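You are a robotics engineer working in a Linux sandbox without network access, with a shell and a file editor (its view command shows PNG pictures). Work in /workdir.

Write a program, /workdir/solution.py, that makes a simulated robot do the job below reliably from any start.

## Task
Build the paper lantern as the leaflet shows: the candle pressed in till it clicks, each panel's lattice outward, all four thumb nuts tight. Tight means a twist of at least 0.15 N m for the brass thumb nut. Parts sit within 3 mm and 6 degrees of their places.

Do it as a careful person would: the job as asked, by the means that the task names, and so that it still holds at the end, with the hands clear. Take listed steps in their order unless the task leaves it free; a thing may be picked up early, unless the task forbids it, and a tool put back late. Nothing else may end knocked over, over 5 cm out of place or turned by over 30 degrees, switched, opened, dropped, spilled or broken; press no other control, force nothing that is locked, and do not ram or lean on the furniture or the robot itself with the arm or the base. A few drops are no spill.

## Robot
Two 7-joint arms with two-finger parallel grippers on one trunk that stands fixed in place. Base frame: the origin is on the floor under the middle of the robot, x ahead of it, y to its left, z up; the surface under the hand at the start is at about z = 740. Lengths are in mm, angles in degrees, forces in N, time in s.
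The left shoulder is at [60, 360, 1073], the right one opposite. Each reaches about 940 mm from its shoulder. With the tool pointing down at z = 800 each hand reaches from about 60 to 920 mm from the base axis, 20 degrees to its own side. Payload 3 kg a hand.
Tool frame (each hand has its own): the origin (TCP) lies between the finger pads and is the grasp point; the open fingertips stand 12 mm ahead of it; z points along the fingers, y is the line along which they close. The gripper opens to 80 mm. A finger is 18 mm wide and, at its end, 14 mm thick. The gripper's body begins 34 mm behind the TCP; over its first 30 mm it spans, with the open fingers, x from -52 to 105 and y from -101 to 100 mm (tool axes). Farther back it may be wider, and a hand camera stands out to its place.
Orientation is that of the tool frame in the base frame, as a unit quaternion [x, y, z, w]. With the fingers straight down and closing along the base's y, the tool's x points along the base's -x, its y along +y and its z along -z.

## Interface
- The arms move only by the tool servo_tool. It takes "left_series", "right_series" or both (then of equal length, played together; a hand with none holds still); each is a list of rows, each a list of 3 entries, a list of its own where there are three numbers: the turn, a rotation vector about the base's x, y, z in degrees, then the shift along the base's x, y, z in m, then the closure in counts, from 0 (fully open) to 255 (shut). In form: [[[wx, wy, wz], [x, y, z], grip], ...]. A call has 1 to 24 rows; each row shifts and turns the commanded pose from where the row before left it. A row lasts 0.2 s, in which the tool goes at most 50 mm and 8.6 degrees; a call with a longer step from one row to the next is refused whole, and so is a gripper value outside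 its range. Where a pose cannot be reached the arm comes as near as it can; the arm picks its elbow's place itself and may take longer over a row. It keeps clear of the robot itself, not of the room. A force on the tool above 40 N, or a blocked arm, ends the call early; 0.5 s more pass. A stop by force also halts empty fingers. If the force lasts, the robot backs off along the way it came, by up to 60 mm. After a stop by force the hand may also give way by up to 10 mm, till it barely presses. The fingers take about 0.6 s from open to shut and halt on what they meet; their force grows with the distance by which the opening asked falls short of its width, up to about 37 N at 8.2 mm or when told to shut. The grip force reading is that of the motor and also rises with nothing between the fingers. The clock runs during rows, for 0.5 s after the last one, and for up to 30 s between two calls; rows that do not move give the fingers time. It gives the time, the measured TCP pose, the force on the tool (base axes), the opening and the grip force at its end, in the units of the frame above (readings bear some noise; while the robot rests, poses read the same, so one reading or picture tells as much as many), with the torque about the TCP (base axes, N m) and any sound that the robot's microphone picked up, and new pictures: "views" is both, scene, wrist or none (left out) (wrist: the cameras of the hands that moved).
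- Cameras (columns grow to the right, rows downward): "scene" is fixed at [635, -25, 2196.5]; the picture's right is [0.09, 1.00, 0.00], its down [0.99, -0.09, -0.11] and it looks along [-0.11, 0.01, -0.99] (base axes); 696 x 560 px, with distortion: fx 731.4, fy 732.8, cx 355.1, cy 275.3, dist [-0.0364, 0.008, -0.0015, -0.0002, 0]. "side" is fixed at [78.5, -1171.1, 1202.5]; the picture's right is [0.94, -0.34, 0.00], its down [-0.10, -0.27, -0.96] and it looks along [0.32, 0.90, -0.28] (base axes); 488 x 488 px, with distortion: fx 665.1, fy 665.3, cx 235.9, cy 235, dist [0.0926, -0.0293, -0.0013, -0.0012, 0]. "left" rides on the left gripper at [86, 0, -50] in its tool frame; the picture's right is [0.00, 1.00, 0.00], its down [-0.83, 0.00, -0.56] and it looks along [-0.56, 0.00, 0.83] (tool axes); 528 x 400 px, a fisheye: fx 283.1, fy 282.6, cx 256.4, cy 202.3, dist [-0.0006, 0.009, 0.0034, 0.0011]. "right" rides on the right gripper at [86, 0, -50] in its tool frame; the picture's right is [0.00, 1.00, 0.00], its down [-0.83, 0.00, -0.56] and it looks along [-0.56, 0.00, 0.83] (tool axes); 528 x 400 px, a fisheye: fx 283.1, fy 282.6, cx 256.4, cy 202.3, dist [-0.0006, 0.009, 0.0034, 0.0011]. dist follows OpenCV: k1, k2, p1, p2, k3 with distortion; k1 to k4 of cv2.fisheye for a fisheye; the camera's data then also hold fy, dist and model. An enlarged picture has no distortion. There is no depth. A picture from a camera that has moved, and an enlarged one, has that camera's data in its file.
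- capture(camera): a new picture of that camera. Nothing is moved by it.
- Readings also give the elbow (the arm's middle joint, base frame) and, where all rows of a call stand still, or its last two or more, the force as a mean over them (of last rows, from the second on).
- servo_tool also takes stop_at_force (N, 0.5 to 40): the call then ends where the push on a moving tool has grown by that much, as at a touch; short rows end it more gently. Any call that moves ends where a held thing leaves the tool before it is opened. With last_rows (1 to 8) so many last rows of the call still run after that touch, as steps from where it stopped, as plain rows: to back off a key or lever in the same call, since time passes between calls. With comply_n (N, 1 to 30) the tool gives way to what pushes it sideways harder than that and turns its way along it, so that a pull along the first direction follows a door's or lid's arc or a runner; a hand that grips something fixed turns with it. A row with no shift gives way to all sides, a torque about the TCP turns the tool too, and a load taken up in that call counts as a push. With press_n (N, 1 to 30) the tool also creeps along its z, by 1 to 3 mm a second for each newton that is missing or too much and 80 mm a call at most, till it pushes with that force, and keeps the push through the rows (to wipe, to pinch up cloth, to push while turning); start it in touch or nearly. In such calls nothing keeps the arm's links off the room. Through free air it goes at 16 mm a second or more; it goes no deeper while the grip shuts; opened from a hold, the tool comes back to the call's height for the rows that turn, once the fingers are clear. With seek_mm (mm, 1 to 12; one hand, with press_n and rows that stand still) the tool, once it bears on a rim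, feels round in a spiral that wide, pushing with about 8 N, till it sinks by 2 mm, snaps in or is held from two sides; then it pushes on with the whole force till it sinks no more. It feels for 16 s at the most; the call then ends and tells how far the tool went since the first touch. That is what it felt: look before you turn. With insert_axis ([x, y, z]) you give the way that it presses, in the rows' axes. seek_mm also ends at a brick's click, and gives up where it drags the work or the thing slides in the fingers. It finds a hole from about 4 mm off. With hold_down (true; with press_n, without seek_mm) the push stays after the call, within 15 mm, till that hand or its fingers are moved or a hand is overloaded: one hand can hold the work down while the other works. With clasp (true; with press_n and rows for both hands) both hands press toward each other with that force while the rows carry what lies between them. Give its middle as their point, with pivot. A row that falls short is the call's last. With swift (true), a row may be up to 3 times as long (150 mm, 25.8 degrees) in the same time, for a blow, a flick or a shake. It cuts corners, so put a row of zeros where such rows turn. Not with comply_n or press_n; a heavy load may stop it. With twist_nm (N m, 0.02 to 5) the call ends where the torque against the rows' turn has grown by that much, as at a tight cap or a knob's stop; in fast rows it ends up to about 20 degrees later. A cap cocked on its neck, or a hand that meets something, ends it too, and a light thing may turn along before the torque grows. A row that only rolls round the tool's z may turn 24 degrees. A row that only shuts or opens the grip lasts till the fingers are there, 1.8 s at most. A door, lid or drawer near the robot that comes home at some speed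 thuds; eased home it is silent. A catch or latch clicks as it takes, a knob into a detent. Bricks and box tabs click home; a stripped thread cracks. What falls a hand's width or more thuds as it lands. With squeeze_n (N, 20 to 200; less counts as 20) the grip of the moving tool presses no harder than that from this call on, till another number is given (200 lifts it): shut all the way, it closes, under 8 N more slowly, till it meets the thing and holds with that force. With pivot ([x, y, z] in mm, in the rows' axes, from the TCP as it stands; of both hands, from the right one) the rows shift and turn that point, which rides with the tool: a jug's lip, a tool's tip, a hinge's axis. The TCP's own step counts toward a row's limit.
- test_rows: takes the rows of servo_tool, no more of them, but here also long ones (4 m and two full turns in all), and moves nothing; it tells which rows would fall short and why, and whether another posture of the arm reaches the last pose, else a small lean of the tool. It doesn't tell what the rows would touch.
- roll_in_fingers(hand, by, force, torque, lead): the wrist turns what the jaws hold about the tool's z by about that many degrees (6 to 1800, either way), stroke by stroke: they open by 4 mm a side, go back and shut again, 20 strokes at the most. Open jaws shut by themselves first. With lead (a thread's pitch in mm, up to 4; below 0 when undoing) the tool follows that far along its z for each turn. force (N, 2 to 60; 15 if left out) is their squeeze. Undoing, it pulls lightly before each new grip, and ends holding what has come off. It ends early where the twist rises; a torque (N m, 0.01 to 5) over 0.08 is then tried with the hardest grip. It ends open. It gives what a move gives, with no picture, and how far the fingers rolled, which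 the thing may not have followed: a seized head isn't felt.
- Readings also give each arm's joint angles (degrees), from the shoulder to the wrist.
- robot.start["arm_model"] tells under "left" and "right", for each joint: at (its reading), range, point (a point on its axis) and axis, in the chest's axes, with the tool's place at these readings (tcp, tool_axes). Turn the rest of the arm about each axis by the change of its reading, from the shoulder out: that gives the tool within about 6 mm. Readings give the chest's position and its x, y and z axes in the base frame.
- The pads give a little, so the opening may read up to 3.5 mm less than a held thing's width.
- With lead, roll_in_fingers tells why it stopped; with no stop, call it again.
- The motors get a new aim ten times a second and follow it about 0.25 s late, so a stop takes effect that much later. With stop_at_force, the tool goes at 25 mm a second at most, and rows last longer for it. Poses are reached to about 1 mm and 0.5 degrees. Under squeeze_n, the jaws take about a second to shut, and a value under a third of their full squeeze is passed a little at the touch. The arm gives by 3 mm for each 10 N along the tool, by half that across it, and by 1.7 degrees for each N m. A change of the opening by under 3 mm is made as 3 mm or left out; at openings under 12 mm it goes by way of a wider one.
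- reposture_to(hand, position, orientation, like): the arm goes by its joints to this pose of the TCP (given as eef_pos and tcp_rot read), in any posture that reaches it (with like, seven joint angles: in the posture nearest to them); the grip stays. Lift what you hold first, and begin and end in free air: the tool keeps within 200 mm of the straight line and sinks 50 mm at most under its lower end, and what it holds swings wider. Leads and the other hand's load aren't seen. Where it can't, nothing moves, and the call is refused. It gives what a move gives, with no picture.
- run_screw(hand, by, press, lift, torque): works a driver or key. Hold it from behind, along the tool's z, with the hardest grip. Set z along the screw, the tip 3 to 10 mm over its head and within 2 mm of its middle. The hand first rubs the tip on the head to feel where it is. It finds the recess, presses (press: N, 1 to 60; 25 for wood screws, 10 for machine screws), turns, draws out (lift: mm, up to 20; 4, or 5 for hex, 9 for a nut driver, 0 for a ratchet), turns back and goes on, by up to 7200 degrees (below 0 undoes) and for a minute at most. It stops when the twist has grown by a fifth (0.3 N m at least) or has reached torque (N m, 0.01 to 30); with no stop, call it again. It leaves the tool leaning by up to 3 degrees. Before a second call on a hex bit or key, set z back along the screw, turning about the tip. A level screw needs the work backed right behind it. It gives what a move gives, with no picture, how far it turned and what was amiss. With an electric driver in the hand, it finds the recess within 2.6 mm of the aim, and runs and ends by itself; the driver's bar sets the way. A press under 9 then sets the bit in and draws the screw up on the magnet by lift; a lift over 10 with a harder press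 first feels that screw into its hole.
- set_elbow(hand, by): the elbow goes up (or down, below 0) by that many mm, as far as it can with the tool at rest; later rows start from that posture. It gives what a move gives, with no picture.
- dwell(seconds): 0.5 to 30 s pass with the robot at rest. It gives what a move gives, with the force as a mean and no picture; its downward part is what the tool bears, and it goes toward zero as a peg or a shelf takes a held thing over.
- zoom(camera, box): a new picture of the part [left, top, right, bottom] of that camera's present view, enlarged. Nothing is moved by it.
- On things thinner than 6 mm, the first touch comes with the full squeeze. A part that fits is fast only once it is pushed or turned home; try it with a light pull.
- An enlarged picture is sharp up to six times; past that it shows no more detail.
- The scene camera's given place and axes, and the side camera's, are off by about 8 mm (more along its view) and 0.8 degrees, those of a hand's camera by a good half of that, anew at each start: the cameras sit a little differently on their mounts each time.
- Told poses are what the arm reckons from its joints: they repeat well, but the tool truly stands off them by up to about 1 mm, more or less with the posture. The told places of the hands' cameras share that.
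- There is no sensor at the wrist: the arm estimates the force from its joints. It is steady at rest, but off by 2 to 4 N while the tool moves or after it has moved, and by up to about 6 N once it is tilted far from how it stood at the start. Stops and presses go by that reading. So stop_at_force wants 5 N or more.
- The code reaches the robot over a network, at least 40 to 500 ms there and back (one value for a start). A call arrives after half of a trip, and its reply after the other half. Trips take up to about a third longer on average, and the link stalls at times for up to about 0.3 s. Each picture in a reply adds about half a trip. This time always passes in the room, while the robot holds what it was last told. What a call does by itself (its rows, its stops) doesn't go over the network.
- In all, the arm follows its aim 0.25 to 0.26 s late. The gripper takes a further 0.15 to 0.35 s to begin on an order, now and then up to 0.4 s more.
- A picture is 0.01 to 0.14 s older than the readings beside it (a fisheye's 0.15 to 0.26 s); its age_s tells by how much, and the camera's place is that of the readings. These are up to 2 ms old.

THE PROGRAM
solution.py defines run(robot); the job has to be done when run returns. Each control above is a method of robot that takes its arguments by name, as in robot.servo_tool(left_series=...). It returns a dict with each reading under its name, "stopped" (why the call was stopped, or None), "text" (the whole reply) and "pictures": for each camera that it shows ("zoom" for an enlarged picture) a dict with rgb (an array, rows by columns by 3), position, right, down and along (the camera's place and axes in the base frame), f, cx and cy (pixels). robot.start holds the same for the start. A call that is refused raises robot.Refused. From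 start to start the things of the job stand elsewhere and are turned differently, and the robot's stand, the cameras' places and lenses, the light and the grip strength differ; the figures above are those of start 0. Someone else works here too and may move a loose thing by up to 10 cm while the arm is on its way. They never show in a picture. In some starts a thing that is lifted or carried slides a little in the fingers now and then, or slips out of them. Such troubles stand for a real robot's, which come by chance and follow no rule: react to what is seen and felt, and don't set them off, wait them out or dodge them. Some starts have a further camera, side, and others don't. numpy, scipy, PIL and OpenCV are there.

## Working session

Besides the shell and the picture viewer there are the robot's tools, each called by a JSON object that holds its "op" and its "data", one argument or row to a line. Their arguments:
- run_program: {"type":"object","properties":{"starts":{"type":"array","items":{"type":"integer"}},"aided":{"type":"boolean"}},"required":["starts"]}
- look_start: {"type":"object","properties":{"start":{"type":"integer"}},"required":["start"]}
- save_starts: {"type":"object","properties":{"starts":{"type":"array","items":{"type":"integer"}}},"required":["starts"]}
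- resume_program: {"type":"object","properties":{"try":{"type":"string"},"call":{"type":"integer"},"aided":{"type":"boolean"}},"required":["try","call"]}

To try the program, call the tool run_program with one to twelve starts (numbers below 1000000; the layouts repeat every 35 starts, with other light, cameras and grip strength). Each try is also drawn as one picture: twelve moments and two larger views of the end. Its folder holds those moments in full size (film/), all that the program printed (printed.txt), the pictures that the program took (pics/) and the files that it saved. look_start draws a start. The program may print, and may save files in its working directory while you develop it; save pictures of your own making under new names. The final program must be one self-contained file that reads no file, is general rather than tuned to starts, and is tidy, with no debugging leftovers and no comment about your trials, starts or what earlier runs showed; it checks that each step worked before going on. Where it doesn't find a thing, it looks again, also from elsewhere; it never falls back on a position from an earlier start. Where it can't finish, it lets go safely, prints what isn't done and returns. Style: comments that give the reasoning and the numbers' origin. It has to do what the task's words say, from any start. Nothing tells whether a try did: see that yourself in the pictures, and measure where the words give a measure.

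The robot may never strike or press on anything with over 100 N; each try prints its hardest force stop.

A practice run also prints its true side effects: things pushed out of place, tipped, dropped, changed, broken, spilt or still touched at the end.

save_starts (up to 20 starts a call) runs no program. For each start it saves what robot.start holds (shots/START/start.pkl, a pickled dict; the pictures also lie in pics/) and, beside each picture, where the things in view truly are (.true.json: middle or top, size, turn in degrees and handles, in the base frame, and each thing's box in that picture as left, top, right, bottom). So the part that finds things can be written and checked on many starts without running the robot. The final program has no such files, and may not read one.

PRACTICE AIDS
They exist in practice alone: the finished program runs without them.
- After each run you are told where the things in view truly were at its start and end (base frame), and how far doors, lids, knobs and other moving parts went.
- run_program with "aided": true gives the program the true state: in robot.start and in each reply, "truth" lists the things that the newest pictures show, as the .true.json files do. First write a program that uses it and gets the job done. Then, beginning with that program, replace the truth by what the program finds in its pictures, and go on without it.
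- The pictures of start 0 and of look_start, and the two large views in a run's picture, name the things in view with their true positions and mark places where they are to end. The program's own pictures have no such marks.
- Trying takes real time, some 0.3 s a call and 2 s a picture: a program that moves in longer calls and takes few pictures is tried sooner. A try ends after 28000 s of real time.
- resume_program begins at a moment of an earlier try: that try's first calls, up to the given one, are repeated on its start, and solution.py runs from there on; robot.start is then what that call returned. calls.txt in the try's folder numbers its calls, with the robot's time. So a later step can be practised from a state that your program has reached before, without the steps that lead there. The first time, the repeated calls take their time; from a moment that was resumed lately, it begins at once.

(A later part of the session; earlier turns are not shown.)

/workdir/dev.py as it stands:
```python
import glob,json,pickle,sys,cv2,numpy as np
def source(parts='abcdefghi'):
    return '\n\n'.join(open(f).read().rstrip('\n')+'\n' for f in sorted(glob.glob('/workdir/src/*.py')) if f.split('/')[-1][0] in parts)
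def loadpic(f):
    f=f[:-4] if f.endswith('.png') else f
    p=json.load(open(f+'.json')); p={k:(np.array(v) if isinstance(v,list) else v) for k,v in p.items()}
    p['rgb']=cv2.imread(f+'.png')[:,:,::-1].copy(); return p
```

```bash
cd /workdir && ls && wc -l src/*.py && cat build.py && cat ed.py
```

```text
build.py
cam.py
dev.py
devlayer.py
e1.py
e10.py
e11.py
e12.py
e13.py
e2.py
e20.py
e21.py
e22.py
e23.py
e24.py
e3.py
e30.py
e4.py
e5.py
e6.py
e7.py
e8.py
e9.py
ed.py
exp.py
explib.py
final_a.py
final_b.py
go.sh
leaf.pkl
lg.sh
lib0.py
m.png
m2.png
mont.py
o1.txt
p178.pkl
pics
runs
shots
solution.py
src
src_ctx10
src_ctx11
src_ctx12
src_ctx13
src_ctx14
src_ctx15
src_ctx16
src_ctx17
src_ctx18
src_ctx5
src_ctx7
src_ctx8
src_ctx9
st.sh
start0
sv.py
t1.py
t_178.py
t_178b.py
t_acc.py
t_acs.py
t_cal.py
t_cal2.py
t_cal3.py
t_cl.py
t_cov.py
t_cov2.py
t_cov3.py
t_cs.py
t_d2.py
t_d3.py
t_d4.py
t_dbg.py
t_e.py
t_fd.py
t_fing.py
t_fing2.py
t_fl.py
t_g128.py
t_h.py
t_lat.py
t_lat2.py
t_lat3.py
t_lay.py
t_leaf.py
t_lo.py
t_mc.py
t_miss.py
t_n.py
t_nut.py
t_p161.py
t_pan.py
t_plan.py
t_reach.py
t_smoke.py
t_srch.py
t_st.py
t_survey.py
t_sv.py
t_sym.py
t_tips.py
t_told.py
t_unused.py
t_x.py
truth.py
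tw.py
view
x_adapt.py
x_resume.py
x_scoop.py
x_stress.py
x_survey.py
x_told.py
   230 src/a_geometry.py
   153 src/b_camera.py
   328 src/c_vision.py
   267 src/d_arm.py
   214 src/e_plan.py
   425 src/f_bench.py
   660 src/g_job.py
   208 src/h_flat.py
   355 src/i_lantern.py
  2840 total
import sys
from dev import source
s=source()
if len(sys.argv)>1: s+='\n\n'+open('devlayer.py').read()
if len(sys.argv)>2: s+='\n\n'+open(sys.argv[2]).read()
open('solution.py','w').write(s)
def sub(f,a,b,n=1):
    import glob
    f=glob.glob(f'/workdir/src/{f}*.py')[0] if len(f)==1 else f
    s=open(f).read(); assert s.count(a)>=1,(f,a); assert n==0 or s.count(a)==1,('twice',f,a); open(f,'w').write(s.replace(a,b))
def cut(f,start,end,new):
    "replace from start up to (not incl.) end"
    import glob
    f=glob.glob(f'/workdir/src/{f}*.py')[0] if len(f)==1 else f
    s=open(f).read(); assert s.count(start)==1,(f,start,s.count(start)); i=s.index(start); j=len(s) if end is None else s.index(end,i+1)
    open(f,'w').write(s[:i]+new+s[j:])
```

```bash
cd /workdir && cat src/f_bench.py
```

```text
# ---------------------------------------------------------------------------------------------
# What is where on the table
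# ---------------------------------------------------------------------------------------------

ON_TABLE = (5, 5, 0.4, 0, 0, 4)   # a single picture tells heights less well than the arm does
# How far a part may be off its place in what holds it, along and about its own axes.
PLAY = {"post": (0.5, 0.5, 0, 0.5, 0.5, 2), "panel": (2, 0.5, 0, 2, 0, 1), "frame": (1, 1, 0, 0, 0, 1),
        "candle": (1, 1, 0, 1, 1, 0), "nut": (0.5, 0.5, 0, 0, 0, 0)}
# The ways in which a part can come to lie.
RESTING = {"base": [pose()], "frame": [pose()], "candle": [pose(pitch=90), pose()], "post": [pose(pitch=90), pose()],
           "panel": [pose(roll=90), pose(), pose(pitch=90)], "nut": [pose(), pose(roll=180), pose(pitch=90)]}
LARGE = ("base", "frame", "post stand", "panel stand")
SEEN = 0.55   # the share of its edges that a part shows where it truly is; a wrong place gives 0.3 or less
SURE = 0.8    # with this share, no better place need be looked for


class Bench:
    """The parts, the room around them, and the arms' ways through it."""

    def __init__(self, robot):
        self.robot = robot
        self.arms = [Arm(robot, "right"), Arm(robot, "left")]
        self.things = []
        self.heights = np.zeros(GRID.shape[:2])      # of whatever else stands on the table, cell by cell
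        self.clutter = np.empty((0, 3))              # its surface
        self.table = np.ones(GRID.shape[:2], bool)   # the cells that are bare, or bear one of the things
        self.bare = self.table.copy()                # those that no view shows as anything but bare
        self.field = self.table.copy()               # the cells where the middle of a part may be
        self.overview = []
        self.base = None
        self.calibrated = self.surveyed = False

    def of_kind(self, kind):
        return [thing for thing in self.things if thing.kind == kind]

    def group(self, thing):
        return [thing] + [other for other in self.things if other.sits_in(thing)]

    def others(self, thing):
        return [other for other in self.things if other is not thing and not other.sits_in(thing)]

    def load(self, arm):
        return next((thing for thing in self.things if thing.holder is arm.hand), None)

    def surfaces(self, things):
        return np.concatenate([self.clutter] + [apply(thing.pose, solid.surface) for thing in things for solid in thing.solids])

    def obstacles(self, without=None):
        return self.surfaces(self.others(without))

    # ---- Ways

    def go(self, arm, goal):
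        """An arm that falls short gets a better posture and a second try."""
        if not (arm.stuck or arm.flipped()):
            try:
                return self.go_by_rows(arm, goal)
            except Setback:
                if not arm.stuck:
                    raise
        self.unwind(arm)
        return self.go_by_rows(arm, goal)

    def go_by_rows(self, arm, goal):
        if np.linalg.norm(goal[:3, 3] - arm.aim[:3, 3]) < 6 and np.linalg.norm(turn_between(goal, arm.aim)) < 4:
            return
        load = self.load(arm)
        grip = None if load is None else inverse(load.place)
        opening = max(arm.opening, 80 * (1 - arm.closure / 255))
        way = route(arm, arm.aim, goal, opening, self.obstacles(arm.hand), load, grip)
        if way is None:
            raise Setback(f"the {arm.name} arm has no clear way")
        arm.travel(way)

    def unwind(self, arm):
        """By its joints to its parking place. It begins high up, as the tool may sink by 50 mm and
        stray by 200."""
        hang = 50 + (35 if self.load(arm) is None else 130)
        lowest = CLEAR_HEIGHT + hang
        if arm.aim[2, 3] < lowest:
            arm.follow([arm.pulled_in(T) for T in line(arm.aim, raised(arm.aim, lowest + 40 - arm.aim[2, 3]), 20)])
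            arm.aim = arm.hand.pose
        obstacles = self.obstacles(arm.hand)
        near = cdist(obstacles[:, :2], np.linspace(arm.aim[:2, 3], arm.parking[:2, 3], 10)).min(1) < 310
        if arm.aim[2, 3] < min(obstacles[near, 2].max(initial=TABLE) + hang, lowest):
            raise Setback(f"the {arm.name} arm can't rise")
        arm.reposture(raised(arm.parking, max(lowest - arm.parking[2, 3], 0)))

    def park(self, arm):
        self.go(arm, arm.parking)
        if arm.wound_up():
            self.unwind(arm)

    def use(self, arm):
        for other in self.arms:
            if other is not arm:
                self.park(other)
        return arm

    def nearest_arm(self, T):
        return min(self.arms, key=lambda arm: np.linalg.norm(T[:2, 3] - arm.shoulder[:2]))

    # ---- Looking around

    def look_around(self, shift=0):
        """Wide views of all the table from high up: each hand looks at its own side, into the
        distance and at the middle."""
        views = []
        for arm in self.arms:
            self.use(arm)
            for x, y, lean in ((560, 290, -20), (740, 230, 0), (630, 50, -20)):
                self.go(arm, arm.pulled_in(tool(x - shift, (y + shift) * arm.side, 1200, lean=lean)))
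                views.append(arm.look())
        return views

    def chart(self, smallest):
        """Whatever the overview shows neither as table nor as a known thing, and at least this wide,
        is foreign."""
        green, shown = [], []
        for view in self.overview:
            rows, columns, seen = view.look_up(grid_at(TABLE), view.uncovered(self.things))
            green.append(seen & (view.materials[rows, columns, GREEN] > 0.5))
            shown.append(seen)
        bare = np.any(green, 0)
        self.bare = bare & (np.sum(green, 0) == np.sum(shown, 0))
        shown = np.any(shown, 0)
        foreign = ndimage.binary_opening(shown & ~bare, np.ones([int(smallest / CELL)] * 2))
        near_things = np.any([self.gap_to(thing) < 30 for thing in self.things], 0)
        patches = ndimage.label(ndimage.binary_opening(bare, np.ones((5, 5))))[0]
        top = np.argwhere(patches == 1 + np.bincount(patches.ravel(), minlength=2)[1:].argmax())
        top = self.filled(top) & ~foreign
        self.table = top & (shown | near_things)
        if smallest > 60:   # wider than the small parts, which may be yet to find
            self.field = ndimage.binary_erosion(top, iterations=4)
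        # Neither shadows, nor nuts, nor the floor before the table are in the way.
        self.raise_clutter(ndimage.binary_opening(foreign, np.ones((10, 10))) & (np.cumsum(bare, 0) > 10))

    def raise_clutter(self, cells):
        """The height of what covers these cells isn't seen. The leaflet, the one thing over 280 mm
        wide, rises from its near edge at 60 degrees and to 280 mm; the rest is taken to be like it,
        but 90 mm high at its edge."""
        rows = np.arange(len(GRID))[:, None]
        heights = 90 + 1.75 * CELL * (rows - np.maximum.accumulate(rows * ~cells, 0))
        leaflet = ndimage.binary_opening(cells, np.ones((16, 56)))
        columns = np.flatnonzero(leaflet.any(0))[12:-12]
        if len(columns):
            edge = np.polyval(np.polyfit(columns, cells[:, columns].argmax(0), 1), np.arange(cells.shape[1]))
            heights = np.where(ndimage.binary_dilation(leaflet, iterations=20), 30 + 1.75 * CELL * (rows - edge).clip(0), heights)
        self.heights = np.minimum(heights, 280) * cells
        heights = self.heights[::3, ::3]
        inner = ndimage.minimum_filter(heights, 3)
        self.clutter = np.concatenate([grid_at(TABLE + z)[::3, ::3][(heights >= z) & (inner < z + 20)]
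                                       for z in range(10, 290, 20)])

    @staticmethod
    def filled(cells):
        """The cells within the convex outline of these."""
        outline = cv2.convexHull(np.round(cells[:, ::-1]).astype(np.int32).copy())
        return cv2.fillConvexPoly(np.zeros(GRID.shape[:2], np.uint8), outline, 1) > 0

    def gap_to(self, thing):
        """From each cell to the thing's outline, as seen from above."""
        return ndimage.distance_transform_edt(~self.filled((thing.corners()[:, :2] - GRID[0, 0]) / CELL)) * CELL

    def survey(self):
        """Finds the base, learns from it how the cameras sit, then finds the rest from large to small."""
        self.things, self.calibrated = [], False
        self.overview = self.look_around()
        self.chart(200)
        self.base = self.add(Thing("base", pose(z=TABLE)))
        for arm in self.arms[::-1]:
            self.view_fingertips(self.use(arm))
            self.calibrate(arm)
        self.calibrated = True
        post_stand, panel_stand = Thing("post stand", pose(z=TABLE)), Thing("panel stand", pose(z=TABLE, yaw=-90))
        self.add(post_stand, *[Thing("post", place, post_stand) for place in POST_HOLES])
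        self.add(panel_stand, *[Thing("panel", place, panel_stand) for place in PANEL_SLOTS])
        self.add(Thing("frame", pose(z=TABLE)))
        self.chart(75)
        self.add(Thing("candle", pose(z=TABLE) @ LYING))
        for _ in range(4):   # a nut that the posts hide is looked for again when its turn comes
            nut = Thing("nut", pose(z=TABLE))
            if self.spot(self.overview, nut, self.field):
                self.things.append(nut)
        self.chart(20)
        self.surveyed = True

    def backdrop(self, T, points, cells, things):
        """The share of these points (tool frame) that a hand's camera sees against these cells."""
        origin = (T @ MOUNT)[:3, 3]
        rays = unit(apply(T, points) - origin)
        spots = origin + rays * ((TABLE - origin[2]) / rays[:, 2:])
        return (cells[cell_at(spots)] & (cast(origin, rays, things)[0] == GREEN)).mean()

    def view_fingertips(self, arm):
        """A camera sits on its mount some 5 mm and half a degree off what is told. Its own
        fingertips show it where it is. The tool leans back to have the bare table behind them."""
        arm.open_to(70)
        around = [(9, side * y, z) for side in (-1, 1) for y in range(28, 58, 4) for z in range(-10, 22, 4)]
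        places = [tool(x, y * arm.side, 1030, lean=-40) for x in range(350, 650, 40) for y in range(0, 500, 40)]
        places = [T for T in places if arm.reaches(T) and room(arm, T, 70, self.obstacles()) > 30]
        for _ in range(3):
            best = max(places, key=lambda T: self.backdrop(T, around, self.bare, self.things))
            places = [T for T in places if distance(T, best) > 70]
            self.go(arm, best)
            arm.mount.pose = MOUNT
            arm.own_view = view = arm.zoom(fingertips(arm.hand.pose, arm.opening).corners(), 25)
            arm.tips, view.screens = fingertips(view.tool, arm.opening), []
            fits = []
            # From a first guess that is far off, the pads' other facets pass for the edges sought.
            for across, along in product((0, -5, 5), (0, -8, 8, -16, 16)):
                arm.mount.pose = MOUNT @ pose(across, 0, along)
                fits.append((fit([view], [(arm.mount, (4, 4, 4, 0, 0, 1), np.eye(4))], [], 12, [arm.tips])[0], arm.mount.pose))
            share, arm.mount.pose = max(fits, key=lambda entry: entry[0])
            if share > SURE:
                return
        raise Setback(f"the {arm.name} camera doesn't show its fingertips plainly")

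    def calibrate(self, arm):
        """Views of the base from all sides, from near and far, show how the camera is turned."""
        views = []
        low = 985 if self.calibrated else 1040   # at first the tall things are not known
        for lookout in ((0, 1120, 200), (90, low), (0, low, 60), (-90, low), (-180, 1050)):
            self.go(arm, arm.lookout(self.base.middle(), *lookout))
            views.append(arm.zoom(self.base.corners()))
        self.base.settle()
        before = arm.mount.pose
        turn, shift = (arm.mount, (0, 0, 0, 0.6, 0.6, 0.2), np.eye(4)), (arm.mount, (4, 4, 4, 0, 0, 0), np.eye(4))
        for span in (12, 2):
            agreement = [fit(views, [(self.base, (5, 5, 0, 0, 0, 3)), turn], self.things, span, [self.base])[0],
                         fit([arm.own_view], [shift], [], 2, [arm.tips])[0]]
        if min(agreement) < SEEN:
            arm.mount.pose = before
            raise Setback(f"the {arm.name} camera's views don't agree")

    # ---- Finding and measuring one thing

    def measure(self, views, thing, span=6, least=SEEN):
        """Fits the thing, and what it stands in, to the views; gives the share of its edges that
        they show there, or 0 if that is too little."""
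        chain = [thing]
        while chain[-1].holder is not None:
            chain.append(chain[-1].holder)
        root = chain.pop()
        if root.kind.endswith("stand"):   # the neighbours lean within their play too
            chain = self.group(root)[1:]
        movers = [root, *chain]
        parts = [thing] + [part for part in self.group(root) if part is not thing]
        start, best = root.place, (0.0, [part.place for part in movers])
        # A panel leans to one side of its slot or the other, by as much as it is thick at its top.
        for lean in (0, -2, 2) if thing.kind == "panel" and root.kind == "panel stand" else (0,):
            root.place = start
            for part in movers:
                part.settle()
            thing.place = thing.place @ pose(roll=lean)
            unknowns = [(root, (4,) * 6 if root.aloft else ON_TABLE, pose(*root.middle()))]
            unknowns += [(part, PLAY[part.kind]) for part in chain]
            share = fit(views, unknowns, self.things, span, parts)[0]
            root.settle()
            if share > max(least, best[0]):
                best = share, [part.place for part in movers]
            if share > SURE:
                break
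        for part, place in zip(movers, best[1]):
            part.place = place
        return best[0]

    def spot(self, views, thing, where):
        """Searches these cells for a thing that stands on the table; tells whether it is there."""
        others, best = self.others(thing), (0.0, thing.pose)
        least = 0.75 if thing.kind in ("candle", "nut") else 0.65   # few edges are more easily matched by chance
        for other in others:
            if other.holder is None and other.kind != "frame":
                where = where & (self.gap_to(other) > CELL)
        # The leaflet may hide a thing from one camera, and from far off the two differ by a few mm.
        each = [[view for view in views if view.mount is arm.mount] for arm in self.arms]
        for some in [views] + each * all(each):
            for _ in search(some, self.group(thing), others, where):
                for own in filter(None, each[::-self.nearest_arm(thing.pose).side]):
                    share = self.measure(own, thing, 8, least)
                    if share > SURE:
                        return True
                    if share > best[0]:
                        best = share, thing.pose
            if best[0]:
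                break
        thing.pose = best[1]
        return best[0] > 0

    def add(self, thing, *contents):
        """Finds a new thing in the overview, or else in views from elsewhere."""
        self.things += [thing, *contents]
        try:
            if not self.spot(self.overview, thing, self.field):
                self.find_anywhere(thing)
        except Setback:
            del self.things[self.things.index(thing):]
            raise
        thing.home = thing.place
        return thing

    def find_anywhere(self, thing):
        for shift in (100, -60):
            if self.spot(self.look_around(shift), thing, self.field):
                return
        raise Setback(f"the {thing.kind} is not to be seen")

    def find_again(self, arm, thing):
        """For a thing that isn't where it was: someone may have moved it by up to 100 mm."""
        while thing.holder is not None:
            thing = thing.holder
        middle, views = thing.middle(), []
        near = self.field & cells_near(middle, 160)
        for turn in (0, -70, 70):
            self.go(arm, arm.lookout(middle, turn, 1120))
            views.append(arm.look())
            if self.spot(views, thing, near):
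                return
        small = thing.kind not in LARGE
        if small:   # it may have toppled
            self.miss(thing)
        if small or self.load(arm):
            raise Setback(f"the {thing.kind} is not where it was")
        self.find_anywhere(thing)

    # ---- Finding a part that has fallen

    def miss(self, thing):
        """Till it is found, its model lies on the floor, where it is in nobody's way."""
        middle = thing.middle()
        if thing.holder in self.things:
            thing.seats = [Seat(thing.home, thing.holder)]
        thing.holder, thing.place = None, pose(*middle[:2])

    def missing(self):
        return [thing for thing in self.things if thing.pose[2, 3] == 0]

    def views_from(self, lookouts, sight=None):
        """Views from those of these lookouts that the arm nearest to them gets to."""
        arm, views = self.use(self.nearest_arm(pose(*np.mean([lookout[0] for lookout in lookouts], 0)))), []
        for lookout in lookouts:
            place = arm.lookout(*lookout)
            if arm.reaches(place) and place[0, 3] > 260 and room(arm, place, 80, self.obstacles()) > 5:
                self.go(arm, place)
                views.append(arm.look() if sight is None else arm.zoom(sight, 20))
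        return views

    def surprise(self, view, things, kind):
        """For each pixel and material, how much likelier that is than what these things would show
        there, 0 where the view shows the hand, the clutter or the floor; and how far off they are."""
        origin, rays = view.camera[:3, 3], view.lens.rays() @ view.camera[:3, :3].T
        expected, reach = cast(origin, rays, [*things, *view.screens])
        for height in range(0, 281, 40):
            cells = cell_at(origin + rays * min(TABLE + height - origin[2], 0) / rays[:, 2:].clip(None, -0.01))
            expected[(expected == GREEN) & (self.heights[cells] > height if height else ~self.table[cells])] = HAND
        expected, reach = expected.reshape(*view.rgb.shape[:2], 1), reach.reshape(view.rgb.shape[:2])
        odds = view.materials - np.take_along_axis(view.materials, expected, -1)
        if kind == "panel":   # either face may show, and paper in shade is pale: so is much of the lantern
            odds[..., [WHITE, DARK]] = odds[..., [WHITE, DARK, PALE]].max(-1, keepdims=True)
            odds *= np.isin(expected, (GREEN, PALE))
        return odds * (expected != HAND), reach

    def close_views(self, middle, sight):
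        height = max(middle[2] + 150, 985 + 80 * (np.ptp(sight, axis=0).max() > 100))
        return self.views_from([(middle, turn, height, 60) for turn in (30, -50, -130)], sight)

    def clashes(self, thing):
        """Whether much of the thing would be inside others, whose edges may pass for its own."""
        points = (thing.corners() + thing.middle()) / 2
        inside = [(apply(inverse(other.pose), points) @ solid.normals.T < solid.offsets + 0.5).all(1)
                  for other in self.others(thing) for solid in other.solids]
        return np.any(inside, 0).mean() > 0.2

    def identify(self, thing):
        """Looks closely at what may be the thing and tries each way of lying; tells whether one fits."""
        middle, sight = thing.middle(), thing.corners()
        self.miss(thing)
        views = self.close_views(middle, sight)
        surprises = [self.surprise(view, self.things, thing.kind) for view in views]
        best = (0.7, None, False)
        for thing.aloft in (False, True):
            for rest in RESTING[thing.kind] if views and best[0] < 0.85 else []:
                hunt(views, surprises, thing, rest, cells_near(middle, 25), thing.aloft)
                for thing.place in [thing.place] + [thing.place @ pose(yaw=180)] * (thing.kind == "panel"):
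                    share = self.measure(views, thing, 5) - 0.05 * thing.aloft
                    if (share > best[0] and thing.corners()[:, 2].min() > TABLE - 2.5 and not self.clashes(thing)
                            and not (thing.kind == "nut" and shows_hole(views, thing, self.things))):
                        best = share, thing.pose, thing.aloft
        thing.place, thing.aloft = pose(*middle[:2]) if best[1] is None else best[1], best[2]
        return best[1] is not None

    def look_for(self, thing):
        """Finds a missing part: in a seat, or else ever farther from where it was lost."""
        lost, decoys = thing.place, []
        seats = [seat for seat in thing.seats   # another may have been put there since
                 if all(distance(seat.pose, other.pose) > 20 for other in self.of_kind(thing.kind) if other.holder is seat.holder)]
        point = lost[:3, 3]
        for radius, lookouts in ((220, [(point, turn, 1080) for turn in (30, -50, -130)]),
                                 (380, [(point + (140 * i, 140 * j, 0), -30, 1100) for i, j in CORNERS]), (900, None)):
            views = self.views_from(lookouts) if lookouts else self.look_around()
            alike = [view for view in views if view.mount is views[0].mount]
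            for other in self.things if views and radius < 300 else []:   # what is near may have been shifted
                if other.kind in LARGE and other.holder is None and other is not thing and distance(other.pose, lost) < 300:
                    self.measure(alike, other, 14, 0.7)
            for seat in seats if views else []:
                thing.sit(seat)
                share = self.measure(alike, thing, 8, 0.45)
                if share > SURE or share and self.measure(self.close_views(thing.middle(), thing.corners()), thing, 5, 0.65):
                    return True
            for _ in range(3 if views else 0):
                thing.holder, thing.place = None, lost
                surprises = [self.surprise(view, self.things + decoys, thing.kind) for view in views]
                score, thing.place = max(((hunt(views, surprises, thing, rest, self.field & cells_near(point, radius), True),
                                           thing.place) for rest in RESTING[thing.kind]), key=lambda entry: entry[0])
                decoy = Thing(thing.kind, thing.place)
                if score < 0.3:
                    break
                if self.identify(thing):
                    for seat in seats:   # a nut this near to a stud's middle is on it
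                        if thing.kind == "nut" and np.linalg.norm(thing.pose[:3, 3] - seat.pose[:3, 3]) < 13:
                            thing.sit(seat)
                    return True
                decoys.append(decoy)
            thing.holder, thing.place = None, lost
        return False
```

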